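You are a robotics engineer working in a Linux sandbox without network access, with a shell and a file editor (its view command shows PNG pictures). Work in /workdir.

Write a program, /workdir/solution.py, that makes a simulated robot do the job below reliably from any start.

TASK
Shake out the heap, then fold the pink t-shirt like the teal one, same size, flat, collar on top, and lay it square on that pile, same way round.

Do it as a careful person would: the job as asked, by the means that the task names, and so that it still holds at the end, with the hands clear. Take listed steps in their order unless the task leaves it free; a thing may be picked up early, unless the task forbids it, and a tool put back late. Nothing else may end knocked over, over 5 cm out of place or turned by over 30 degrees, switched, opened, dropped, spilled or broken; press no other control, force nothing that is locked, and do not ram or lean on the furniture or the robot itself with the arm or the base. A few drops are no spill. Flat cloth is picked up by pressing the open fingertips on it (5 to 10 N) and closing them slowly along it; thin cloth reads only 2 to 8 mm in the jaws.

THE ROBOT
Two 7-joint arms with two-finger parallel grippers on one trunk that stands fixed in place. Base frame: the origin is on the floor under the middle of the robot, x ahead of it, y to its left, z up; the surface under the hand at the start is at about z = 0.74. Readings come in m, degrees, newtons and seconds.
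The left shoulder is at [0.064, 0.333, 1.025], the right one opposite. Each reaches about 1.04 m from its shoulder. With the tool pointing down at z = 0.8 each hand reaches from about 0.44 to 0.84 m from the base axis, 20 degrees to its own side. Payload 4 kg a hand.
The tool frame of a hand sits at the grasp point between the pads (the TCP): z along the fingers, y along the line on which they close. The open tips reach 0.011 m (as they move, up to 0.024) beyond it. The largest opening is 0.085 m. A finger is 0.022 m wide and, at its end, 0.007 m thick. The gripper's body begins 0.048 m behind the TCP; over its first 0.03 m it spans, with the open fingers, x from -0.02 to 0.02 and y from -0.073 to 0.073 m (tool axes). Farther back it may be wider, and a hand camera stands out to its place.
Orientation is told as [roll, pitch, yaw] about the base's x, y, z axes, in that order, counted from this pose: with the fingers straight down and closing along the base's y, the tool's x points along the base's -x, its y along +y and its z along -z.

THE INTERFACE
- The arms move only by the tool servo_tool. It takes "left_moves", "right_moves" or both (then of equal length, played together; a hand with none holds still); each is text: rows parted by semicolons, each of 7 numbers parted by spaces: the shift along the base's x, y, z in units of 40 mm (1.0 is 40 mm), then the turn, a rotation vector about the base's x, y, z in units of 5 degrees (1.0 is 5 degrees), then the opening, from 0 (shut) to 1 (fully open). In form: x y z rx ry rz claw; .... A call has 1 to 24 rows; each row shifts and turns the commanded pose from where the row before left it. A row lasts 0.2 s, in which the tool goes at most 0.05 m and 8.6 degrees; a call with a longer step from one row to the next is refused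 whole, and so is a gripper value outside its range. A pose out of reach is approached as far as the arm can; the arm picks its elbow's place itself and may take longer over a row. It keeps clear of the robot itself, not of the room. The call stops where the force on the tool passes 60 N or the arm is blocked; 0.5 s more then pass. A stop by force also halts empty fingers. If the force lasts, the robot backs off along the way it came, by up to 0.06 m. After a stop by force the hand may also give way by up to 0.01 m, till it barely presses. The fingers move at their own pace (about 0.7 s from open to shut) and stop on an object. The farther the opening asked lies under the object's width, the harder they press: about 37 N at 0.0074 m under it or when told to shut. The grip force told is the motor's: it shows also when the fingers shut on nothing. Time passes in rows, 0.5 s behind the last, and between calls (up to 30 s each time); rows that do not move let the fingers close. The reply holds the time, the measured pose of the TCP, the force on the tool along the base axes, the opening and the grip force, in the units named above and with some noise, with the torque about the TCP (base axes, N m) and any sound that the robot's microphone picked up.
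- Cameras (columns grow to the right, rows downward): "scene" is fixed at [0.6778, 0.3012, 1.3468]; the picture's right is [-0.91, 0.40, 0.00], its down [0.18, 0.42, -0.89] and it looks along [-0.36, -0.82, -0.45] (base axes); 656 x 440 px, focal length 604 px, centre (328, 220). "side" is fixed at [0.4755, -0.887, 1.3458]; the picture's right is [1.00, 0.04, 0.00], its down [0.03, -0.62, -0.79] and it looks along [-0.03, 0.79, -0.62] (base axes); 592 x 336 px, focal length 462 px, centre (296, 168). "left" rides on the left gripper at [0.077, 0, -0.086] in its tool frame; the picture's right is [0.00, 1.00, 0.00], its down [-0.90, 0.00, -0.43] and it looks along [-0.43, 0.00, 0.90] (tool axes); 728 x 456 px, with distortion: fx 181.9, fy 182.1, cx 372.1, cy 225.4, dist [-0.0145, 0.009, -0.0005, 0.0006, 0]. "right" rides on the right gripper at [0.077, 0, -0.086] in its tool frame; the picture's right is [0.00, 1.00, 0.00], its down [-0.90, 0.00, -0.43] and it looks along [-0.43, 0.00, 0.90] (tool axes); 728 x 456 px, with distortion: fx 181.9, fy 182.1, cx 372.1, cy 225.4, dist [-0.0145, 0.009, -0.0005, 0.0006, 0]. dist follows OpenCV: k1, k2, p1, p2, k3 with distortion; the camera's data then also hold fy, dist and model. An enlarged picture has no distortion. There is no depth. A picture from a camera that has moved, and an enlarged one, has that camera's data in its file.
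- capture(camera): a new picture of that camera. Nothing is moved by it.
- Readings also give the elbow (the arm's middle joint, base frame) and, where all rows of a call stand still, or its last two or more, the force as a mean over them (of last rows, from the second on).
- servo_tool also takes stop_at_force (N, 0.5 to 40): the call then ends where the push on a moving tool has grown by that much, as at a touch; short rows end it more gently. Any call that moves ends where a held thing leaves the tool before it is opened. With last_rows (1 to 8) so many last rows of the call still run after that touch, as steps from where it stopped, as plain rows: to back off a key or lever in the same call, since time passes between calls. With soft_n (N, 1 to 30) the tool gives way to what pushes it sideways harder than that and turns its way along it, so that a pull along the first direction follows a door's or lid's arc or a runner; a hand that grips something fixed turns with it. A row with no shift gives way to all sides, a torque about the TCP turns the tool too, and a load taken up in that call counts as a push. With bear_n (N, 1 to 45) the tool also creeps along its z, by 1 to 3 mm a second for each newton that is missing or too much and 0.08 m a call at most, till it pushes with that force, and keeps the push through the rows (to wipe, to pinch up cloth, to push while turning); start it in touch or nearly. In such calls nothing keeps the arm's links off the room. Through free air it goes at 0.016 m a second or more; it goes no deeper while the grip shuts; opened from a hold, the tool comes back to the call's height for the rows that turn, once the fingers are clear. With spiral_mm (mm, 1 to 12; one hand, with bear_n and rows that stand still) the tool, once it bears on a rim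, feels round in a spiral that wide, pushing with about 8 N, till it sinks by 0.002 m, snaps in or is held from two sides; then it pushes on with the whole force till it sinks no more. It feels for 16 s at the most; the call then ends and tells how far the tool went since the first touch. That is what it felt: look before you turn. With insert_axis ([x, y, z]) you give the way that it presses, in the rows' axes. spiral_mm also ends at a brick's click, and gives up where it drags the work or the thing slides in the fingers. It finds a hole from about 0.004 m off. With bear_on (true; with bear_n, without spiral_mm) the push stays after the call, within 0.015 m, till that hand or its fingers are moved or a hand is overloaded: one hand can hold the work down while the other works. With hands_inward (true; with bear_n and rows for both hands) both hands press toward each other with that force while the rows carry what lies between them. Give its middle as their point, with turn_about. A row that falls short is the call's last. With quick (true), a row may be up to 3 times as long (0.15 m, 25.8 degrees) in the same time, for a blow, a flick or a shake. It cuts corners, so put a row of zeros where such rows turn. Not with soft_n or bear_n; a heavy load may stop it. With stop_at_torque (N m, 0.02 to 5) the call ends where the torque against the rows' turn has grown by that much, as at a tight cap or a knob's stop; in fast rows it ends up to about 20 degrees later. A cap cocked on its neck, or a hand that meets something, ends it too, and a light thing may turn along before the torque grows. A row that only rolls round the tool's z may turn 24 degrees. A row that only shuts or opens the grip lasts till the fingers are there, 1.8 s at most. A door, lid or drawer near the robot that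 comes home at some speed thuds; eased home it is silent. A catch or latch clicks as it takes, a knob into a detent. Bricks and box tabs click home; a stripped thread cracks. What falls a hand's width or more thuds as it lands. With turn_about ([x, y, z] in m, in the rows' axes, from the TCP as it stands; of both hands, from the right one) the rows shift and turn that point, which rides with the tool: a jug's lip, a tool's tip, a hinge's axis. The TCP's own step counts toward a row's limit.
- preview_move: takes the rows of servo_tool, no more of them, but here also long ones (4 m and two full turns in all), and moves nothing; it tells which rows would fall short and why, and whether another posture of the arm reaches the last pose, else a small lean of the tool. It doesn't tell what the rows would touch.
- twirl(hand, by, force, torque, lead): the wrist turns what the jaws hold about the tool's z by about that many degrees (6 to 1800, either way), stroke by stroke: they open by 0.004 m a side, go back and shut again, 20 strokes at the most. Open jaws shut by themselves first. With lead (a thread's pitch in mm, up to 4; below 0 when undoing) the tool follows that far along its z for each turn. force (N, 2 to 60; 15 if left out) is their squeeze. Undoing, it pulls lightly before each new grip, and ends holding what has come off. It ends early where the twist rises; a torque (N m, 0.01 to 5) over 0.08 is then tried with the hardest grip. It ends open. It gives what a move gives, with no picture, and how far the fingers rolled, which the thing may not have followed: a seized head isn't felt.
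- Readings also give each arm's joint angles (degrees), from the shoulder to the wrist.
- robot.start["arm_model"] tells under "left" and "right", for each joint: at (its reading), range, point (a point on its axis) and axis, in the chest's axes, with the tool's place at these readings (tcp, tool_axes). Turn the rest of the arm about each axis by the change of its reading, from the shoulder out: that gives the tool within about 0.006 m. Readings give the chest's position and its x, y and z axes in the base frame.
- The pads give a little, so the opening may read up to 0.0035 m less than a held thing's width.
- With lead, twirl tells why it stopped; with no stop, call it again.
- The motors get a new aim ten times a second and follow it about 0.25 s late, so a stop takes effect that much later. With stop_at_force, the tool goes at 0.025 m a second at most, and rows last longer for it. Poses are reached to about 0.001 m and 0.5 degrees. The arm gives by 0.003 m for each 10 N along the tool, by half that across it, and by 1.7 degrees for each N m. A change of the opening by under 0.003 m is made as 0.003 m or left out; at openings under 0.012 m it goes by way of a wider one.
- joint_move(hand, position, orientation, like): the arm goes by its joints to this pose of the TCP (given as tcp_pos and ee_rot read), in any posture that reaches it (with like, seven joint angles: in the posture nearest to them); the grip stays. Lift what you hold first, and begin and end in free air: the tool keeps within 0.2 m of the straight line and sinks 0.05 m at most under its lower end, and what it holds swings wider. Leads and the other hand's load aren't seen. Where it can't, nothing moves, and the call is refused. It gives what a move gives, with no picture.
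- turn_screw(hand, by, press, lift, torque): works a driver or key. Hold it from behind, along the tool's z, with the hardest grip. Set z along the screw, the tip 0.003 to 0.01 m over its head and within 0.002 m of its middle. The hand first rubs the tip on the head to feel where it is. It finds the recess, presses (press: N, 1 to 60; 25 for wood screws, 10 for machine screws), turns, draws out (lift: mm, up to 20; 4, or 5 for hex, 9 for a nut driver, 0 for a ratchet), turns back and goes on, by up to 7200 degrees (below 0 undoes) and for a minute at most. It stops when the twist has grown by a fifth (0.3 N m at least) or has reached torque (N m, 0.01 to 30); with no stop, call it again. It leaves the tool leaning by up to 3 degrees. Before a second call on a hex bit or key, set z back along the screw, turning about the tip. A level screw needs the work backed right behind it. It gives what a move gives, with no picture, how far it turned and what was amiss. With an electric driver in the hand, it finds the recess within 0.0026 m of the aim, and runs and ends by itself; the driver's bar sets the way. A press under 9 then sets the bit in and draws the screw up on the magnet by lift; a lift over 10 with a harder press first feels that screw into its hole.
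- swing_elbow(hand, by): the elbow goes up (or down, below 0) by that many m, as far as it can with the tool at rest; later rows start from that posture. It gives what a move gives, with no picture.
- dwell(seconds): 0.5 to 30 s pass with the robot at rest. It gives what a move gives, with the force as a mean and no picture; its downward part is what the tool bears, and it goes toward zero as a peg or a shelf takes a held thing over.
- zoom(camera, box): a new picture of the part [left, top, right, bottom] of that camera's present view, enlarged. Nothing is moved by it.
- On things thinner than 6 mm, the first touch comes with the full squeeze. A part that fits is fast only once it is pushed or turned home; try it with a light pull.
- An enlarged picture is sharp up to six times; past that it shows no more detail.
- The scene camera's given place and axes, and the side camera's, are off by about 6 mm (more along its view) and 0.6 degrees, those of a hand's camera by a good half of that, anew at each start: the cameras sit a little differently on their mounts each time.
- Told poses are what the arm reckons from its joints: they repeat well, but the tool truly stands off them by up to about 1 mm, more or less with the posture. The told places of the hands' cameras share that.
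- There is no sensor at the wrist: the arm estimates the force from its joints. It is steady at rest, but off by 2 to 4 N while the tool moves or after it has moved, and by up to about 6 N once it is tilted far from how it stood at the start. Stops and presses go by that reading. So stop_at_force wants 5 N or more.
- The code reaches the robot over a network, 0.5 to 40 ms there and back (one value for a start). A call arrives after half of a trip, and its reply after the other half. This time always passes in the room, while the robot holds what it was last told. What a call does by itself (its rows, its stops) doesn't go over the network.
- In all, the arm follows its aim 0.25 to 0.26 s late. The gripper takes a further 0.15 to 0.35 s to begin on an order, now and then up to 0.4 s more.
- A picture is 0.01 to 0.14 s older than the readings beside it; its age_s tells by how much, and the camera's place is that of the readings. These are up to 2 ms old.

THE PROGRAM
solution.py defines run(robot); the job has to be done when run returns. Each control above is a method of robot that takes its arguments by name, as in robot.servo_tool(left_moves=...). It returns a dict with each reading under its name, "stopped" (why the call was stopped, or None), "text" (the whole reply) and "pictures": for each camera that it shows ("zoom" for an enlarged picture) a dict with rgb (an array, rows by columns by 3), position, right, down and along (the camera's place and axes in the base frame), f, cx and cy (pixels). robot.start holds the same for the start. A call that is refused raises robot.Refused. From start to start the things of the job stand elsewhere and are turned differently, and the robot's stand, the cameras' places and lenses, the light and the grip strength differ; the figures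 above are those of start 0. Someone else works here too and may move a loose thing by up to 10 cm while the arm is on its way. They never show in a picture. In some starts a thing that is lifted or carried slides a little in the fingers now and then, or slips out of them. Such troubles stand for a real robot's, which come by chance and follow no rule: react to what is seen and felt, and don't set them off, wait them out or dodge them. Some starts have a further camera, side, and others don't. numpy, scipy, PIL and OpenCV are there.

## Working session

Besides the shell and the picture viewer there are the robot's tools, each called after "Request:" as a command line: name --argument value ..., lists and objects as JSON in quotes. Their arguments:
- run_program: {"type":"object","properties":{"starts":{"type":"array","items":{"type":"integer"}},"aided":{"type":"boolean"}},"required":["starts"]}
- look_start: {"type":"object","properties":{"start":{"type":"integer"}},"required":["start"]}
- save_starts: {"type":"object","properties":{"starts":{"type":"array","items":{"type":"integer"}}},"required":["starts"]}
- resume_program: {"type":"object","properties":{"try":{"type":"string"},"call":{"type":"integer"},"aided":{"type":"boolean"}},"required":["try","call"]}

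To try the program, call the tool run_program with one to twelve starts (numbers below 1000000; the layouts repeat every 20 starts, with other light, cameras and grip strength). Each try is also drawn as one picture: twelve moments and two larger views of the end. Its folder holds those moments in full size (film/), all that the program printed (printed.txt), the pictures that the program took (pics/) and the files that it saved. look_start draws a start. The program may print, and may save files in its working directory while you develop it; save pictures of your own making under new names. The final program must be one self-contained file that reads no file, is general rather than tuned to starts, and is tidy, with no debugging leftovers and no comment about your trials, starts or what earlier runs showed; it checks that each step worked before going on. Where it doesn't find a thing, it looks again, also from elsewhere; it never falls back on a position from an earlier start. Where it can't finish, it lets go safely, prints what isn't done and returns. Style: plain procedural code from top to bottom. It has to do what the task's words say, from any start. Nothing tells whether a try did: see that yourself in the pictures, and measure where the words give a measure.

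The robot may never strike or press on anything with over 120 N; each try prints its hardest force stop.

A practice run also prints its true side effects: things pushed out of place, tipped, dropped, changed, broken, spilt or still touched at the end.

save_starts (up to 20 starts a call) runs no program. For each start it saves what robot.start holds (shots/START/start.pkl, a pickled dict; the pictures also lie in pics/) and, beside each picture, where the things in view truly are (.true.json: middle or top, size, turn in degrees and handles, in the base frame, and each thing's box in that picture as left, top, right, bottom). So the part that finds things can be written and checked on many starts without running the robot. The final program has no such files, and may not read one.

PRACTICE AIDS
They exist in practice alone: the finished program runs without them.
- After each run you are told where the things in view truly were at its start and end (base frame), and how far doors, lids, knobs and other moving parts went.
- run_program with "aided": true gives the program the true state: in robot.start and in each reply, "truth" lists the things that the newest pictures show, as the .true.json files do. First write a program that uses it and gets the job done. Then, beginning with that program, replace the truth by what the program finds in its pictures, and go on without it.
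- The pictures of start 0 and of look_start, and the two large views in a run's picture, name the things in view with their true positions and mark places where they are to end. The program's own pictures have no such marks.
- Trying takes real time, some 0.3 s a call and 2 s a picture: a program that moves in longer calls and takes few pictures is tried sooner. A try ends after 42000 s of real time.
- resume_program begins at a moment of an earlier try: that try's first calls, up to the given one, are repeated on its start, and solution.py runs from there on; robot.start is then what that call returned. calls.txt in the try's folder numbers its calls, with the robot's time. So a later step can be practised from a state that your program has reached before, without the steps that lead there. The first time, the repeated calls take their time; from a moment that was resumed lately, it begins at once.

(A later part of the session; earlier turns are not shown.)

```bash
    move({"right": [aloft("right", foot, length, 60), aloft("right", foot + 0.07 - 0.2j, length - 0.22, 30)],
          "left": [way([0.5, -0.03, now["table"] + 0.36], -55, 55), way(xyz(foot - 0.04 + 0.12j, now["table"] + 0.25), -62, 28, 0, 0.8)]}, 0.09, tag="drag")
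    mask = glance("left", now["table"] + 0.004, is_pink)
    if not mask.any():
        raise Trouble("the low end is not in view")
    spots = GRID[mask]
    lead = (spots / unit(-0.3 + 1j)).real
    spot, inward = tip_hold(mask, spots[lead > lead.max() - 0.006].mean())
    log("  tip", spot, inward)  #D
    if abs(spot - foot) > 0.2 or not reaches("left", spot):
        raise Trouble("the low end did not come down on the table")
    pinch({"left": (spot, heading_along("left", spot, inward), inward)}, 0.5, over=0.02)
    span = length - 0.125
    move(together([way([0.42, y, now["table"] + 0.3], -62, 25), way([0.48, y - span + 0.12, now["table"] + 0.56], -50, 30)],
                  abreast(0.36, y, span, 0.6, -68, 55)), 0.11, tag="spread")
    check_hold(HANDS)
    span = stretch(span, min(length + 0.03, 0.8))
    left = min(0.665, farthest_x("left", y, 0.01, REACH) - 0.03) + 1j * y
    rights = left - 1j * span * np.exp(-1j * np.radians(np.arange(40)))
    right = next((spot for spot in rights if reaches("right", spot + 0.025)), rights[-1])
    move(together(abreast(0.25, y, span, 0.52, -72, 50), abreast(0.25, y, span, 0.47, -72, 50),
                  [aloft("left", left, 0.025, 30), aloft("right", right, 0.025, 30)]), 0.08, tag="lay")
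    check_hold(HANDS)
    let_go({h: 1 for h in HANDS})
    return left, unit(1j * (left - right))


def lay_by_side(pair, folding):
    """Lift the shirt by two points of one side, swing it out and lay it down, turned over, toward the robot."""
    (a, point_a), (b, point_b) = pair
    line = unit(b - a)
    headings = [degrees(line) if folding else heading_along(h, spot, line) for h, spot in zip(HANDS, (a, b))]
    a, b = pinch({"left": (a, headings[0], line), "right": (b, headings[1], -line)}, 0.45 if folding else 0.55).values()
    span = abs(b - a) - (0 if folding else 0.025)
    rim = (both_sides([HEM, SHOULDER, COLLAR]) - point_a) / unit(point_b - point_a)
    y = free_y() + max(rim.real.min(), -0.1)
    if folding:
        y = min(y, free_y(0.46) - 0.065)
    move(together([way(xyz(s, now["table"] + 0.12)) for s in (a, a + span * line)], abreast(0.40, y, span, 0.62, -75, 55)), 0.11, tag="lift")
    check_hold(HANDS)
    far = min(0.785 if folding else 0.72, farthest_x("left", y, 0.48, 0.99), farthest_x("right", y - span, 0.48, 0.99))
    if folding:
        x = far - 0.39
        down = [abreast(x + 0.06, y, span, 0.05, -85, 5), abreast(x + 0.03, y, span, 0.026, -85, 5)]
    else:
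        span = stretch(span, max(abs(b - a), abs(point_b - point_a)) + 0.02)
        x, down = 0.255, []
    move(together(abreast(0.31, y, span, 0.62, -70, 58)), 0.13, tag="back")
    move(together(abreast(0.55, y, span, 0.56, -60, 60), abreast(far, y, span, 0.48, -55, 60),
                  abreast(far - 0.15, y, span, 0.30, -65, 35), *down, abreast(x, y, span, 0.02, -85, 5)), 0.13, tag="swing")
    check_hold(HANDS)
    let_go({h: -1 for h in HANDS})
    return x + 1j * y, 1 + 0j


def hold_on_pile():
    """A place near the collar's end where the shirt covers the pile, if it does."""
    to_lookouts()
    follow_pile(0.006)
    inside = np.minimum(depth_in(glance("left", now["top"] + 0.006, is_pink)), on_pile(GRID) - 0.015)
    spots = GRID[inside > 0.022]
    if len(spots):
        local = (spots - now["pile"]["middle"]) / now["pile"]["axis"]
        return spots[(local.real - abs(local.imag)).argmax()]
    return None


def open_further(crease, avoid):
    """One step toward a flat shirt. Returns the new crease and places to avoid, or the holds for the first fold."""
    spot = None if crease else hold_on_pile()
    if spot is not None:
        late(7500)  #D
        length = hang_up(spot, -now["pile"]["axis"], now["top"] + 0.004)
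    else:
        now["crease"] = crease  #D
        seen = look_at_shirt(flat=bool(crease))
        fit = fit_shirt(seen, crease) if crease else {"score": 0}
        log("  fit", fit)  #D
        doubt = 9
        if fit["score"] > 0.95:
            pair = fold_holds(seen, fit)
            if pair:
                keep("fold_side", seen, fit, [p[0] for p in pair])  #D
                return crease, [], pair
            pair = side_holds(seen, fit)
            if pair and now["turns"] < 4:
                keep("side", seen, fit, [p[0] for p in pair]); late(8000)  #D
                now["turns"] += 1
                return lay_by_side(pair, False), [], None
            doubt, spot, _ = min(shoulder_holds(seen, fit, 1) + shoulder_holds(seen, fit, -1), key=lambda hold: hold[0])
            inward = -at(seen["out"], spot)
        if doubt > 2.2:
            spot, inward = best_tip(seen, avoid)
        keep("tip" if doubt > 2.2 else "shoulder", seen, fit if crease else None, [spot]); late(7000)  #D
        length = hang_up(spot, inward)
    now["turns"] = 0
    log("  length", length)  #D
    if length < 0.58:
        return None, [(lay_bundle(length), 2.0)], None
    crease = spread_by_ends(length)
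    return crease, [(complex(*here(h)[:2]), 0.5) for h in HANDS], None


def put_down():
    """Lower whatever is held to the table beside the pile, let go, and draw the hands back."""
    full = [h for h in HANDS if now["aim"][h][6] == 0 and holds(h)]
    spots = {"left": 0.44 + 1j * (free_y() - 0.08), "right": 0.52 + 1j * (free_y() - 0.45)}
    steps = [{h: [way(grip=0.8)]} for h in HANDS if h not in full]
    steps += [{h: [way(here(h) + [0, 0.2 * k, max(now["table"] + 0.3 - here(h)[2], 0)])]}
              for h, k in (("right", -1), ("left", 1)) if h not in full]
    if full:
        steps += [{h: [way(here(h) + [0, 0, 0.1 * (here(h)[2] < now["table"] + 0.25)]), aloft(h, spots[h], 0.3, 30)] for h in full},
                  {h: [aloft(h, spots[h], 0.08, 15)] for h in full},
                  {h: [way(grip=0.9)] for h in full}]
        steps += [{h: [aloft(h, spots[h], 0.3)]} for h in full[::-1]]
    for ways in steps:
        try:
            move(ways, 0.1, tag="put down")
        except Trouble as trouble:
            print("While letting go:", trouble)


# ---------------------------------------------------------------- folding

def near_edge(seen, guess):
    """The straight edge that lies near the guessed crease: its two ends and the way inward from it."""
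    spots = (GRID[seen["mask"]] - guess[0]) / guess[1]
    spots = spots[abs(spots.real) < 0.07]
    if len(spots) < 1000 or np.ptp(spots.imag) < 0.2:
        raise Trouble("the folded edge is not where it was laid")
    low, high = np.percentile(spots.imag, [1, 99])
    columns = np.arange(low + 0.03, high - 0.03, 0.01)
    front = np.array([spots.real[abs(spots.imag - y) < 0.004].min(initial=0.07) for y in columns])
    off = abs(front - np.polyval(np.polyfit(columns, front, 1), columns))
    slant, shift = np.polyfit(columns[off <= np.percentile(off, 70)], front[off <= np.percentile(off, 70)], 1)
    inward = unit(1 - 1j * slant)
    local = (spots - shift) / inward
    strip = local.imag[abs(local.real - INSET) < 0.003]
    return [guess[0] + guess[1] * (shift + inward * 1j * v) for v in (strip.max(), strip.min())], guess[1] * inward


def edge_to_collar(seen, left, right, inward):
    """How far the middle of the collar lies from the first fold; None where that fold is amiss."""
    half, axis = now["pile"]["width"] / 2, unit(right - left)
    share, origin, axis = find_collar(seen, right + half * inward - top_edge(half - INSET).real * axis, axis)
    gap = beside(origin + axis * NAPE, (right, inward))
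    log("  first fold: collar", share, gap, degrees(axis / (right - left)), "length", abs(left - right), "true", beside(complex(*truth().get("neck", [0, 0])[:2]), (right, inward)))  #D
    return gap if share > 0.4 and abs(gap - half) < 0.028 and abs(abs(left - right) - top_edge(gap - INSET).real) < 0.04 else None


def fold_in_half(left, right, inward):
    """Carry the shoulder over to the hem, following the hem as it slides. Returns the hem's corner and the way inward."""
    along = unit(left - right)
    points, out = rim_of(outline(glance("left", now["table"] + 0.005, is_pink)))
    local = (points - left) / inward
    corner = (local.imag > -0.15) & (local.real < 0.03) | (local.imag > -0.04) & (local.real < 0.3)
    start = right + 0.022 * along + INSET * inward
    now["spots"] = [left, right, start]  #D
    start = pinch({"right": (start, degrees(inward) - 10, along)}, 0.45)["right"]
    snap("right", "end held")  #D
    heading = 2 * degrees(inward) - now["aim"]["right"][3]
    end = left + (OVERLAP - 0.013 - beside(start, (right, along))) * along + INSET * inward
    shift, turn = 0.035 * (along - inward), 1
    arc = ((0.05, 0.02, 0.11), (0.25, 0.08, 0.20), (0.5, 0.14, 0.22), (0.7, 0.14, 0.19), (0.86, 0.07, 0.11), (0.94, 0.025, 0.06))
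    move({"right": [way(xyz(start + (end + shift - start) * share + aside * inward, now["table"] + height),
                        heading + (1 - share) * (now["aim"]["right"][3] - heading), 0)
                    for share, aside, height in arc]}, 0.07, tag="carry")
    for short, height in ((0.012 * (inward - along), 0.035), (0, 0.02)):
        seen = outline(glance("left", now["table"] + 0.005, is_pink))
        share, more, twist = match(seen, shift + turn * points[corner], turn * out[corner], 0.05)
        if share > 0.45:
            shift, turn = more + twist * shift, twist * turn
        log("  slid", share, shift + turn * left - left, degrees(turn)); keep("hover", dict(seen, view=now["glance"]), None, list((shift + turn * points[corner])[::4]) + [shift + turn * end])  #D
        move({"right": [way(xyz(shift + turn * (end + short), now["table"] + height), rows=2)]}, tag="hover")
    check_hold(["right"])
    let_go({"right": 0.5 * along}, 0.4)
    return shift + turn * left, turn * inward


def hold_edge(centre, direction, span, height, leans, tilts):
    """Waypoints for both hands on a level edge, the left one ahead in that direction."""
    return [way(xyz(centre + k * span / 2 * direction, height), degrees(direction), tilt, lean)
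            for k, tilt, lean in zip((1, -1), tilts, leans)]


def high_pose():
    """Leans and tilts of the hands high over the pile, where the left one must stay under the shelf."""
    return (-45, 20), (np.interp(now["pile"]["middle"].real, [0.46, 0.58], [20, 58]), 16)


def lift_package(hem, inward):
    """Lift the half-folded shirt by its folded edge. Returns the span, and how far its middle lies behind the hands'."""
    seen = look_at_shirt()
    (left, right), inward = near_edge(seen, (hem, inward))
    along = unit(left - right)
    lower = beside(hem, (right, along))
    length = COLLAR.real - lower - 0.004
    spots = [right + (lower - 0.022) * along + 0.014 * inward, right + 0.022 * along + 0.014 * inward]
    keep("lift", seen, None, [hem, left, right, *spots]); log("  package: lower", lower, "upper", abs(left - right), "length", length, "hem off", beside(hem, (right, inward)))  #D
    if abs(length - now["pile"]["length"] - 0.01) > 0.025:
        raise Trouble("the half fold is in the wrong place")
    heading = degrees(along)
    spots = list(pinch({"left": (spots[0], heading - 12, inward), "right": (spots[1], heading, inward)}, 0.6).values())
    span, centre = abs(spots[0] - spots[1]) + 0.003, np.mean(spots)
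    pile, table = now["pile"], now["table"]
    high = table + SLEEVE.imag + pile["width"] / 2 + 0.07
    move(together(hold_edge(centre + 0.05 * inward, along, span, table + 0.15, (0, 0), (-10, 0)),
                  hold_edge(centre + 0.08 * inward, along, span, high, (-30, -30), (-35, 0)),
                  hold_edge(centre + 0.02 * inward, along, span, high - 0.03, (-30, -30), (-35, 0)),
                  hold_edge(centre + 0.09 * inward, along, span, high, (-30, -30), (-35, 0))), 0.1, tag="lift")
    snaps("lifted")  #D
    move(together(hold_edge((centre + pile["middle"]) / 2 + 0.04, unit(along + pile["axis"]), span, high, (-50, -10), (20, 22))), 0.08, tag="turn")
    check_hold(HANDS)
    follow_pile(0.025)
    return span, 0.031 + span / 2 - length / 2


def lay_on_pile(span, trim):
    """Lay the hanging shirt on the pile in a zigzag: first its loose side, then the front over that."""
    pile, top = now["pile"], now["top"]
    axis, width = pile["axis"], pile["width"]
    across, middle = 1j * axis, pile["middle"] + axis * trim["along"]
    fold, held = trim["loose"] - width / 2, trim["held"] + width / 2
    front = held - fold
    loose = SLEEVE.imag - width / 2
    log("  lay", trim)  #D

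    def hold(out, height, leans, tilts):
        return hold_edge(middle + across * out, axis, span, top + height, leans, tilts)

    move(together(hold(fold + loose, front + loose + 0.005, *high_pose()),
                  hold(fold + loose, front + loose, *high_pose())), 0.06, tag="over pile")
    snaps("over pile")  #D
    move(together(hold(fold, front + 0.005, (-30, 15), (30, 0)), hold(fold, front, (-30, 15), (30, 0))), tag="flap")
    snaps("flap")  #D
    move(together(hold(held - 0.016, 0.028, (-25, -12), (0, -3))), tag="panel")
    check_hold(HANDS)
    grips = [complex(*here(h)[:2]) for h in HANDS]
    let_go({h: across for h in HANDS}, 0.45)
    return grips


def inspect():
    """Judge the shirt on the pile. Returns its faults, and how far its edges lie beyond the pile's."""
    to_lookouts()
    follow_pile(0.01)
    view = plan_view("left", now["top"] + 0.006, is_pink)
    seen = read(view, patch(view, is_pink))
    keep("result", seen); snaps("result")  #D
    return judge(seen)


def extents(spots):
    """At the collar's end, at the other end, at the side that was held and at the loose side."""
    return np.array([spots.real.max(), -spots.real.min(), spots.imag.max(), -spots.imag.min()])


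def judge(seen):
    pile = now["pile"]
    middle, axis = pile["middle"], pile["axis"]
    rim = rim_of(seen)[0]
    beyond = extents((rim - middle) / axis) - extents(pile["rim"])
    _, shift, turn = match(seen, middle + axis * pile["rim"], axis * pile["out"], 0.04)
    middle, axis = shift + turn * middle, turn * axis
    model = np.c_[pile["rim"].real, pile["rim"].imag].astype(np.float32)
    out = np.array([-cv2.pointPolygonTest(model, (p.real, p.imag), True) for p in ((rim - middle) / axis).tolist()])
    share, origin, collar_axis = find_collar(seen, middle + axis * (pile["length"] / 2 - COLLAR.real), axis)
    aside = ((origin + collar_axis * NAPE - middle) / axis).imag
    front = neckline(seen, origin, collar_axis)
    chest = (seen["depth"] > 0.02) & (((GRID - origin) / collar_axis).real < NAPE.real - 0.11)
    creased = (seen["dark"][chest] > 0.025).mean() if chest.any() else 1
    faults = {"it is not square on the pile": abs(beyond).max() > 0.019,
              "it is too wide or narrow": abs(beyond[2:].sum()) > 0.022,
              "it is too long or short": abs(beyond[:2].sum()) > 0.022,
              "a part sticks out or is missing": out.max() > 0.02 or out.min() < -0.035,
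              "the collar is not on top in the middle": share < 0.4 or front < 0.5 or abs(aside) > 0.024,
              "it is creased": creased > 0.012}
    log("  result", beyond, "out", out.max(), out.min(), "turn", degrees(turn), "collar", share, aside, front, "creased", creased, [f for f in faults if faults[f]], truth("teal"))  #D
    return [fault for fault, found in faults.items() if found], beyond


def lift_again(grips):
    """Take the shirt off the pile by the edge that was held last."""
    axis = now["pile"]["axis"]
    inward = -1j * axis
    spots = list(pinch({h: (s + 0.01 * inward, degrees(axis), inward) for h, s in zip(HANDS, grips)}, 0.5, now["top"] + 0.002).values())
    span, centre = abs(spots[0] - spots[1]) + 0.003, np.mean(spots)
    move(together(hold_edge(centre + 0.2 * inward, axis, span, now["top"] + 0.27, (-30, 15), (30, 0)),
                  hold_edge(centre + 0.1 * inward, axis, span, now["top"] + 0.53, *high_pose())), 0.08, tag="lift again")
    check_hold(HANDS)
    return span


def fold_and_lay(left, right, inward, gap):
    """From the first fold on. Returns what is wrong with the result."""
    span, along = lift_package(*fold_in_half(left, right, inward))
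    wider = np.clip(gap - now["pile"]["width"] / 2, -0.005, 0.005)
    trim = {"along": along, "held": wider, "loose": -wider}
    grips = lay_on_pile(span, trim)
    faults, beyond = inspect()
    if faults and set(faults) <= {"it is not square on the pile", "it is too wide or narrow"}:
        late(9500)  #D
        trim = {name: trim[name] + np.clip(fix, -0.03, 0.03) * 0.8
                for name, fix in zip(trim, (beyond[1] / 2 - beyond[0] / 2, -beyond[2], beyond[3]))}
        lay_on_pile(lift_again(grips), trim)
        faults, _ = inspect()
    return faults


# ---------------------------------------------------------------- the job

def prepare():
    """Find the pile, and feel how high its top and the table are."""
    to_lookouts()
    find_pile()
    clear = -depth_in(glance("right", now["table"], is_pink))
    spot = max(0.42 - 1j * np.arange(0.6, 0.95, 0.05), key=lambda s: min(at(clear, s), 0.25))
    now["table"] = feel_height("right", spot, now["table"])
    now["top"] = feel_height("left", now["pile"]["middle"] - 0.05, now["table"] + 0.04)
    to_lookouts()
    find_pile()
    now["ready"] = True


def run(robot):
    began = time.time()
    now.clear()
    now.update(robot.start, robot=robot, table=0.74, top=0.78, ready=False, turns=0)
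    now.update(t0=time.time(), last=time.time(), sim=now["time"], kept=0, id=int(os.path.basename(os.getcwd()).split("start")[-1].split("_")[0]))  #D
    chest = np.array(now["chest position"]), np.array(now["chest axes"])
    now["shoulder"] = {h: chest[0] + np.array(now["arm_model"][h]["point"][1]) @ chest[1] for h in HANDS}
    now["aim"] = {h: np.array([0, 0, 0, 0, 0, 0, 1.0]) for h in HANDS}
    for hand in HANDS:
        resume(hand)
    faults, crease, avoid, lays = ["the shirt is not folded"], None, [], 0
    for _ in range(60):
        try:
            if not now["ready"]:
                prepare()
            crease, avoid, pair = open_further(crease, avoid)
            faults = ["the shirt is not folded"]
            if pair:
                late(8800)  #D
                crease = lay_by_side(pair, True)
                seen = look_at_shirt()
                (left, right), inward = near_edge(seen, crease)
                keep("half", seen, None, [left, right])  #D
                gap = edge_to_collar(seen, left, right, inward)
                if gap is not None:
                    crease, lays = None, lays + 1
                    faults = fold_and_lay(left, right, inward, gap)
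                    print("On the pile:", "; ".join(faults) or "folded neatly")
                    if not faults or lays >= 5 or time.time() - began > LAST_START:
                        break
        except Trouble as trouble:
            print("Looking again, because", trouble)
            log("TROUBLE", trouble)  #D
            crease, avoid = None, []
            if "pile" in now:
                put_down()
        except Exception:  #D
            print(traceback.format_exc()[-400:]); log(traceback.format_exc())  #D
            break  #D
        if time.time() - began > LAST_STEP:
            break
    print("Not done: " + "; ".join(faults) if faults else "Done.")
E
python3 /tmp/edit.py && python3 - <<'E'
s=open('/workdir/dev/main.py').read()
s=s.replace('''REACH = 0.95          # from the shoulder to a place on the table
''','''REACH = 0.955         # from the shoulder to a place on the table
INSET = 0.018         # from the first fold to where its end is pinched
OVERLAP = 0.042       # the hem ends this far short of the shoulder
LAST_START, LAST_STEP = 28000, 38000   # seconds after which no new fold, and no new step, is begun
''')
open('/workdir/dev/main.py','w').write(s)
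E
python3 -c "import sys; sys.path.insert(0,'dev'); import main"; wc -l dev/main.py
```

```text
1216 dev/main.py
```

```bash
cd /workdir; ls; ls dev runs; wc -l dev/*.py solution.py
```

```text
dev
pics
runs
shots
solution.py
start0
view
dev:
__pycache__
brief.sh
draw.py
fit.py
kin.py
lib0.py
lib1.py
logs.py
main.py
main_r1.py
mock.py
mock0.py
mosaic.py
replay.py
see.py
util.py

runs:
002_start0
003_start0
003_start1
003_start3
003_start4
004_start0
004_start1
005_start0
005_start1
005_start10
005_start11
005_start2
005_start3
005_start4
005_start5
005_start6
005_start7
005_start8
005_start9
006_start12
006_start13
007_start14
008_start12
008_start13
008_start14
008_start15
008_start16
008_start17
008_start18
008_start19
009_start0
009_start1
009_start10
009_start11
009_start2
009_start3
009_start4
009_start5
009_start6
009_start7
009_start8
009_start9
    31 dev/draw.py
    73 dev/fit.py
    36 dev/kin.py
    58 dev/lib0.py
   170 dev/lib1.py
     9 dev/logs.py
  1216 dev/main.py
   975 dev/main_r1.py
   164 dev/mock.py
    56 dev/mock0.py
    11 dev/mosaic.py
    20 dev/replay.py
    59 dev/see.py
    48 dev/util.py
   975 solution.py
  3901 total
```

```bash
cd /workdir; sed -n 1,420p dev/main.py
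```

```text
"""Shake out the pink t-shirt, fold it like the teal one and lay it on that pile.

Places on the table are complex numbers, x + iy in the base frame. Places on the shirt are
complex too: the way up from the hem + i times the way out from the middle.
"""
import time

import cv2
import numpy as np
from scipy.spatial.transform import Rotation
import os, traceback, pickle  #D
cv2.setNumThreads(1)
np.set_printoptions(precision=3, suppress=True, linewidth=200)  #D

HANDS = ("left", "right")
LOOK = {"left": ([0.44, 0.0, 1.17], [26, 25, -38, 56, 20, 102, -57]),
        "right": ([0.42, -0.62, 1.22], [-47, 24, -20, 42, 9, 112, 32])}
TIP = 0.02            # cloth is held this far beyond the TCP
WRIST = 0.33          # from there back to the wrist
REACH = 0.955         # from the shoulder to a place on the table
INSET = 0.018         # from the first fold to where its end is pinched
OVERLAP = 0.042       # the hem ends this far short of the shoulder
LAST_START, LAST_STEP = 28000, 38000   # seconds after which no new fold, and no new step, is begun

RES, X0, Y0, NX, NY = 0.002, 0.10, -1.36, 450, 830
GX, GY = np.meshgrid(X0 + RES * np.arange(NX), Y0 + RES * np.arange(NY), indexing="ij")
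GRID = GX + 1j * GY

HEM, ARMPIT, CUFF, SLEEVE = 0.247j, 0.409 + 0.247j, 0.395 + 0.297j, 0.534 + 0.362j
SHOULDER, NECK, COLLAR, NAPE = 0.621 + 0.183j, 0.660 + 0.091j, 0.676 + 0.077j, 0.657 + 0j
OUTLINE = [0j, HEM, ARMPIT, CUFF, SLEEVE, SHOULDER, NECK, COLLAR, 0.66 + 0.04j, NAPE]
SHEET = 0.2 - 0.55j   # where a drawing of the shirt lies in the grid

now = {}


class Trouble(Exception):
    """A step did not go as planned."""


def log(*a):  #D
    print(*[np.round(v, 3) if isinstance(v, (float, complex)) else v for v in a], file=open("log.txt", "a"))  #D
def told(tag, hands):  #D
    t = time.time(); r = now  #D
    log(f"[{tag}] real {t - now['last']:.0f} sim {r['time']:.1f} (+{r['time'] - now['sim']:.1f})", r.get("stopped") or "", *[f"\n     {h[0]}:{r[h + '_tcp_pos']} F{r[h + '_ft_force']} w{r[h + '_grip_width']} g{r[h + '_gripper_force']} q{np.round(r[h + '_joint angles']).astype(int).tolist()} {np.round(now['aim'][h][3:6])}" for h in hands])  #D
    now["last"], now["sim"] = t, r["time"]  #D
def truth(name="pink"):  #D
    t = now.get("truth") or []  #D
    return next((x for x in (t["things"] if isinstance(t, dict) else t) if name in x["name"]), {})  #D
def late(limit):  #D
    if time.time() - now["t0"] > limit: raise TimeoutError("late")  #D
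def variant(*options, by=1):  #D
    return options[now["id"] // by % len(options)]  #D
def keep(tag, seen, fit=None, spots=()):  #D
    now["kept"] += 1; name = f"{now['kept']:02d}_{tag}"  #D
    im = np.clip(seen["view"], 0, 255).astype(np.uint8)  #D
    cv2.imwrite(f"v{name}.png", im[..., ::-1]); pickle.dump((fit, spots, truth(), now.get("crease")), open(f"v{name}.pkl", "wb"))  #D
    log("  kept", name, "area", seen["mask"].sum() * RES ** 2, {k: v for k, v in truth().items() if k != "box"})  #D


# ---------------------------------------------------------------- moving the hands

def turned(state):
    """Orientation of a hand state: x, y, z of the grip, heading, tilt, lean, opening."""
    return Rotation.from_euler("ZXY", [state[3], state[5], -state[4]], degrees=True) * Rotation.from_euler("z", 180, degrees=True)


def pointing(state):
    heading, tilt, lean = np.radians(state[3:6])
    flat = (np.sin(tilt) + 1j * np.cos(tilt) * np.sin(lean)) * np.exp(1j * heading)
    return np.array([flat.real, flat.imag, -np.cos(tilt) * np.cos(lean)])


def tcp(state):
    return state[:3] - TIP * pointing(state)


def xyz(spot, height):
    return np.array([spot.real, spot.imag, height])


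def unit(z):
    return z / (np.abs(z) + 1e-12)


def degrees(z):
    return float(np.degrees(np.angle(z)))


def outward(hand, spot):
    """From the shoulder to a place on the table."""
    return spot - complex(*now["shoulder"][hand][:2])


def farthest_x(hand, y, height, reach):
    """How far ahead a hand gets at this y and this height over the table."""
    _, aside, up = [0, y, now["table"] + height] - now["shoulder"][hand]
    return now["shoulder"][hand][0] + np.sqrt(max(reach ** 2 - aside ** 2 - up ** 2, 0))


def on_pile(spots):
    """How far places lie inside the pile's rectangle; below zero outside it."""
    pile = now["pile"]
    local = (spots - pile["middle"]) / pile["axis"]
    return np.minimum(pile["length"] / 2 - abs(local.real), pile["width"] / 2 - abs(local.imag))


def reaches(hand, spot):
    """Whether the hand can pinch cloth at this place of the table."""
    return 0.215 < spot.real < farthest_x(hand, spot.imag, 0.01, REACH) and on_pile(spot) < -0.03


def strain(hand, states):
    """How far the wrist is outside its easy reach, or too near the other shoulder."""
    wrists = states[:3].T - WRIST * pointing(states).T
    span = {h: np.linalg.norm(wrists - now["shoulder"][h], axis=-1) for h in HANDS}
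    other = span[HANDS[hand == "left"]]
    return abs(span[hand] - np.clip(span[hand], 0.39, 0.70)) + np.maximum(0.23 - other, 0)


def within_reach(hand, state):
    """Keep clear of the wall shelf, and swing the hand till its wrist is in easy reach."""
    state = state.copy()
    state[0] = min(state[0], np.interp(state[2] - now["table"], [0.50, 0.54, 0.60, 0.63], [0.82, 0.73, 0.70, 0.60]))
    free = np.array([1.0, 1.0, np.clip((state[2] - now["table"] - 0.03) / 0.1, 0, 1)])
    for _ in range(60):
        excess, *swung = strain(hand, state[:, None] + 0.1 * np.eye(7, 4, -2) * [0, 1, 1, 1])
        gain = free * (np.array(swung) - excess) / 0.1
        if excess < 0.001 or np.linalg.norm(gain) < 4e-4:
            break
        state[3:6] -= min(excess / np.linalg.norm(gain), 2) * gain / np.linalg.norm(gain)
    return state


def way(place=None, heading=None, tilt=None, lean=None, grip=None, rows=1):
    """A waypoint; what is left out stays as it is."""
    return np.array([*([np.nan] * 3 if place is None else place), heading, tilt, lean, grip, rows], float)


def steps_of(states):
    turns = [turned(s) for s in states]
    return [(tcp(b) - tcp(a), (rb * ra.inv()).as_rotvec(degrees=True))
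            for a, b, ra, rb in zip(states, states[1:], turns, turns[1:])]


def resume(hand):
    """Carry on from where the hand truly is."""
    pose = Rotation.from_euler("xyz", now[hand + "_ee_rot"], degrees=True)
    heading, lean, tilt = (pose * Rotation.from_euler("z", 180, degrees=True)).as_euler("ZXY", degrees=True)
    state = now["aim"][hand]
    state[3:6] = state[3] + (heading - state[3] + 180) % 360 - 180, -tilt, lean
    state[:3] = np.array(now[hand + "_tcp_pos"]) + TIP * pointing(state)


def control(name, **arguments):
    """Use one of the robot's controls and note its readings."""
    robot = now["robot"]
    try:
        now.update(getattr(robot, name)(**arguments))
    except robot.Refused as refusal:
        log("REFUSED", name, refusal)  #D
        now.update(robot.dwell(seconds=0.5))
        for hand in HANDS:
            resume(hand)
        raise Trouble(str(refusal))


def plan(ways, step):
    """The states that the hands pass together, by at most step from one to the next."""
    swing = min(25, 170 * step)
    path = {h: [now["aim"][h]] for h in ways}
    for leg in zip(*ways.values()):
        ends = {h: within_reach(h, np.where(np.isnan(w[:7]), path[h][-1], w[:7])) for h, w in zip(ways, leg)}
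        rows = int(max(w[7] for w in leg))
        for _ in range(6):
            part = {h: [within_reach(h, s) for s in np.linspace(path[h][-1], ends[h], rows + 1)[1:]] for h in ways}
            worst = max(max(np.linalg.norm(shift) / step, np.linalg.norm(turn) / swing)
                        for h in ways for shift, turn in steps_of(path[h][-1:] + part[h]))
            if worst <= 1:
                break
            rows = int(np.ceil(rows * worst))
        for h in ways:
            path[h] += part[h]
    return path


def move(ways, step=0.048, tag="", **options):
    """Lead the hands through their waypoints, in calls that are kept short."""
    path = plan(ways, step)
    count = len(next(iter(path.values()))) - 1
    for rows in np.array_split(np.arange(count), np.ceil(count / 13)):
        moves = {}
        for h in ways:
            part = path[h][rows[0]:rows[-1] + 2]
            moves[h + "_moves"] = ";".join(" ".join(f"{v:.4f}" for v in [*shift / 0.04, *turn / 5, s[6]])
                                           for (shift, turn), s in zip(steps_of(part), part[1:]))
            now["aim"][h] = part[-1].copy()
        control("servo_tool", **moves, **options, **({"quick": True} if step > 0.05 else {}))
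        told(f"{tag} {len(part) - 1}r", ways)  #D
        miss = max(np.linalg.norm(tcp(now["aim"][h]) - now[h + "_tcp_pos"]) for h in ways)
        if miss > 0.012: log("     SHORT", miss, [l for l in now["text"].split("\n") if not l.startswith(("left_", "right_", "chest", "time", "left joint", "right joint", "truth"))][:4])  #D
        if now["stopped"] or miss > 0.012:
            for h in ways:
                resume(h)
        if now["stopped"] and "stop_at_force" in options:
            return
        if now["stopped"] or miss > 0.04:
            raise Trouble(now["stopped"] or "a hand fell short")


def here(hand):
    return now["aim"][hand][:3].copy()


def to_lookout(hand):
    """Open the hand and hold it over the table, with the elbow out to its own side."""
    place, posture = LOOK[hand]
    state = np.array([*place, 0, 5, 0, now["aim"][hand][6]], float)
    state[2] += now["table"] - 0.74
    if not np.allclose(state, now["aim"][hand]):
        control("joint_move", hand=hand, position=tcp(state).tolist(), like=posture,
                orientation=turned(state).as_euler("xyz", degrees=True).tolist())
        now["aim"][hand] = state
        told("lookout", [hand])  #D
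        if now["stopped"]:
            resume(hand)
            raise Trouble(now["stopped"])
    if state[6] < 1:
        move({hand: [way(grip=1)]})


def to_lookouts():
    """Both hands; first the one that is farther from its own side."""
    for hand in HANDS[::-1] if here("right")[1] > -0.3 else HANDS:
        to_lookout(hand)


def feel_height(hand, spot, about):
    """Height of a surface, by touching it with the shut fingers."""
    move({hand: [way(xyz(spot, about + 0.06), degrees(outward(hand, spot)), 0, 0, 0)]}, 0.1, tag="feel")
    move({hand: [way(xyz(spot, about + 0.025))]}, stop_at_force=6, tag="feel")
    if not now["stopped"]:
        move({hand: [way(xyz(spot, about - 0.02), rows=24)]}, stop_at_force=5, tag="feel")
    height, touched = now[hand + "_tcp_pos"][2] - 0.024, now["stopped"]
    log("  felt", height)  #D
    move({hand: [way(xyz(spot, about + 0.2))]}, 0.1, tag="feel")
    if not touched:
        raise Trouble("no surface where one was expected")
    return height


def holds(hand):
    return now[hand + "_grip_width"] > 0.0008


def check_hold(hands):
    if not all(holds(h) for h in hands):
        raise Trouble("the cloth is not in the fingers")


def pressing(hand, spot, heading, opening, surface):
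    """The state in which the open fingertips press lightly on a surface."""
    length = np.interp(opening, [0, 0.25, 0.5, 0.75, 1], [0.024, 0.0239, 0.0222, 0.0179, 0.0107]) - TIP
    state = within_reach(hand, np.array([*xyz(spot, surface + 0.01), heading, 0, 0, opening]))
    tilt = np.radians(state[4])
    ahead = 0.011 * np.cos(tilt) * np.clip(state[4] / 20, -1, 1) - length * np.sin(tilt)
    state[:3] = xyz(spot + ahead * np.exp(1j * np.radians(state[3])),
                    surface + length * np.cos(tilt) + 0.011 * abs(np.sin(tilt)) - 0.002)
    return state


def pinch(targets, opening=0.55, surface=None, over=0.05):
    """Pinch the cloth, and again farther in where the fingers stay empty.

    A target is a place, a heading and the way inward. Returns the places that are held.
    """
    surface = now["table"] if surface is None else surface
    spots, empty = {}, list(targets)
    for deeper in (0, 0.008, 0.018):
        spots.update({h: targets[h][0] + deeper * targets[h][2] for h in empty})
        down = {h: pressing(h, spots[h], targets[h][1], opening, surface) for h in empty}
        above = {h: way(s[:3] + [0, 0, 0.028], *s[3:]) for h, s in down.items()}
        if deeper:
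            log("  again", empty)  #D
            move({h: [way(here(h) + [0, 0, 0.028]), way(grip=opening), above[h]] for h in empty}, tag="over")
        else:
            move({h: [way(s[:3] + [0, 0, over + 0.05], *s[3:]), above[h]] for h, s in down.items()}, 0.12, tag="over")
        move({h: [way(s[:3], *s[3:], rows=2)] for h, s in down.items()}, stop_at_force=25, tag="down")
        for _ in range(3):
            move({h: [way(here(h) + [0, 0, 0.001], grip=0)] for h in empty}, tag="shut")
            if all(now[h + "_grip_width"] < 0.016 for h in empty):
                break
        empty = [h for h in targets if not holds(h)]
        if not empty:
            return spots
    raise Trouble("the fingers got no cloth")


def let_go(away, opening=0.5):
    """Open the fingers, then draw each hand off the way that away gives for it."""
    move({h: [way(grip=opening), way(here(h) + xyz(0.004 * d, 0.003)), way(here(h) + xyz(0.02 * d, 0.03), rows=2),
              way(here(h) + xyz(0.03 * d, 0.17))] for h, d in away.items()}, 0.08, tag="let go")


# ---------------------------------------------------------------- seeing

def project(camera, points):
    offset = np.asarray(points, float) - camera["position"]
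    depth = offset @ camera["along"]
    depth = np.where(depth > 1e-3, depth, np.nan)
    x, y = offset @ camera["right"] / depth, offset @ camera["down"] / depth
    if camera.get("dist") is not None:
        k1, k2, p1, p2, k3 = camera["dist"]
        r2 = np.where(x * x + y * y > 7, np.nan, x * x + y * y)
        scale = 1 + k1 * r2 + k2 * r2 ** 2 + k3 * r2 ** 3
        x, y = (x * scale + 2 * p1 * x * y + p2 * (r2 + 2 * x * x),
                y * scale + p1 * (r2 + 2 * y * y) + 2 * p2 * x * y)
    pixels = np.stack([camera["f"] * x + camera["cx"], camera.get("fy", camera["f"]) * y + camera["cy"]], -1)
    return np.nan_to_num(pixels, nan=-9).astype(np.float32)


def blur(a, sigma):
    if np.iscomplexobj(a):
        return blur(a.real, sigma) + 1j * blur(a.imag, sigma)
    return cv2.GaussianBlur(a.astype(np.float32), (0, 0), sigma)


def colours(camera, points):
    pixels = project(camera, points)
    return cv2.remap(blur(camera["rgb"], 0.3 + camera["f"] / 1500), pixels[..., 0], pixels[..., 1], cv2.INTER_LINEAR)


def picture(hand, box=None):
    if box is None:
        reply = now["robot"].capture(camera=hand)
    else:
        reply = now["robot"].zoom(camera=hand, box=[int(v) for v in box])
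    now["truth"] = reply.get("truth")  #D
    return reply["pictures"][hand if box is None else "zoom"]


def snap(hand, tag):  #D
    picture(hand); log("   pic", sorted(os.listdir("pics"))[-1], tag, {k: v for k, v in truth().items() if k in ("own_corners", "neck", "lies_open")})  #D


def snaps(tag):  #D
    for c in now["robot"].start["pictures"]: snap(c, tag)  #D


def is_pink(rgb):
    rgb = blur(rgb, 0.6) + 4
    red, yellow = np.log(rgb[..., 0] / rgb[..., 1]), np.log(rgb[..., 1] / rgb[..., 2])
    return (red - yellow > 0.2) & (red > 0.25) & (red < 1.0) & (yellow < 0.3) & (rgb[..., 0] > 35)


def is_teal(rgb):
    rgb = blur(rgb, 0.6) + 4
    return (np.log(rgb[..., 1] / rgb[..., 0]) > 0.2) & (rgb[..., 1] > 25)


def solid(mask):
    """The largest patch of a mask, with its holes filled."""
    mask = cv2.morphologyEx(mask.astype(np.uint8), cv2.MORPH_CLOSE, np.ones((3, 3), np.uint8))
    rims = cv2.findContours(mask, cv2.RETR_EXTERNAL, cv2.CHAIN_APPROX_SIMPLE)[0]
    patch = np.zeros(mask.shape, np.uint8)
    if rims:
        cv2.drawContours(patch, [max(rims, key=cv2.contourArea)], -1, 1, -1)
    return patch > 0


def depth_in(mask):
    """How far each cell lies inside the mask; below zero outside it."""
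    mask = mask.astype(np.uint8)
    inside, outside = (np.minimum(cv2.distanceTransform(m, cv2.DIST_L2, 5), 999) for m in (mask, 1 - mask))
    return RES * (inside - outside + 0.5 - mask)


def at(chart, spots, *more):
    spots = np.asarray(spots)
    rows = np.clip(((spots.real - X0) / RES + 0.5).astype(int), 0, NX - 1)
    columns = np.clip(((spots.imag - Y0) / RES + 0.5).astype(int), 0, NY - 1)
    return chart[(rows, columns, *more)]


def slope(chart):
    along_x, along_y = np.gradient(chart)
    return along_x + 1j * along_y


def plane(height):
    return np.dstack([GX, GY, np.full_like(GX, height)])


def patch(view, colour):
    return solid(colour(view) & (GX > 0.14))


def glance(hand, height, colour):
    """Where the thing of that colour lies, from a single picture."""
    camera = picture(hand)
    log("   pic", sorted(os.listdir("pics"))[-1], "glance", {k: v for k, v in truth().items() if k in ("own_corners", "neck", "lies_open")})  #D
    now["glance"] = colours(camera, plane(height))  #D
    return patch(colours(camera, plane(height)), colour)


def plan_view(hand, height, colour, tiles=2):
    """The table from straight above, enlarged where the thing of that colour lies."""
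    points = plane(height)
    for hand in (hand, HANDS[hand == "left"]):
        whole = picture(hand)
        view = colours(whole, points)
        found = patch(view, colour)
        if found.sum() > 500:
            break
    else:
        raise Trouble("a shirt is in view of neither hand")
    log("   pic", sorted(os.listdir("pics"))[-1], "plan")  #D
    keep_truth = now["truth"]  #D
    pixels = project(whole, points[found])
    limit = np.array(whole["rgb"].shape[1::-1])
```

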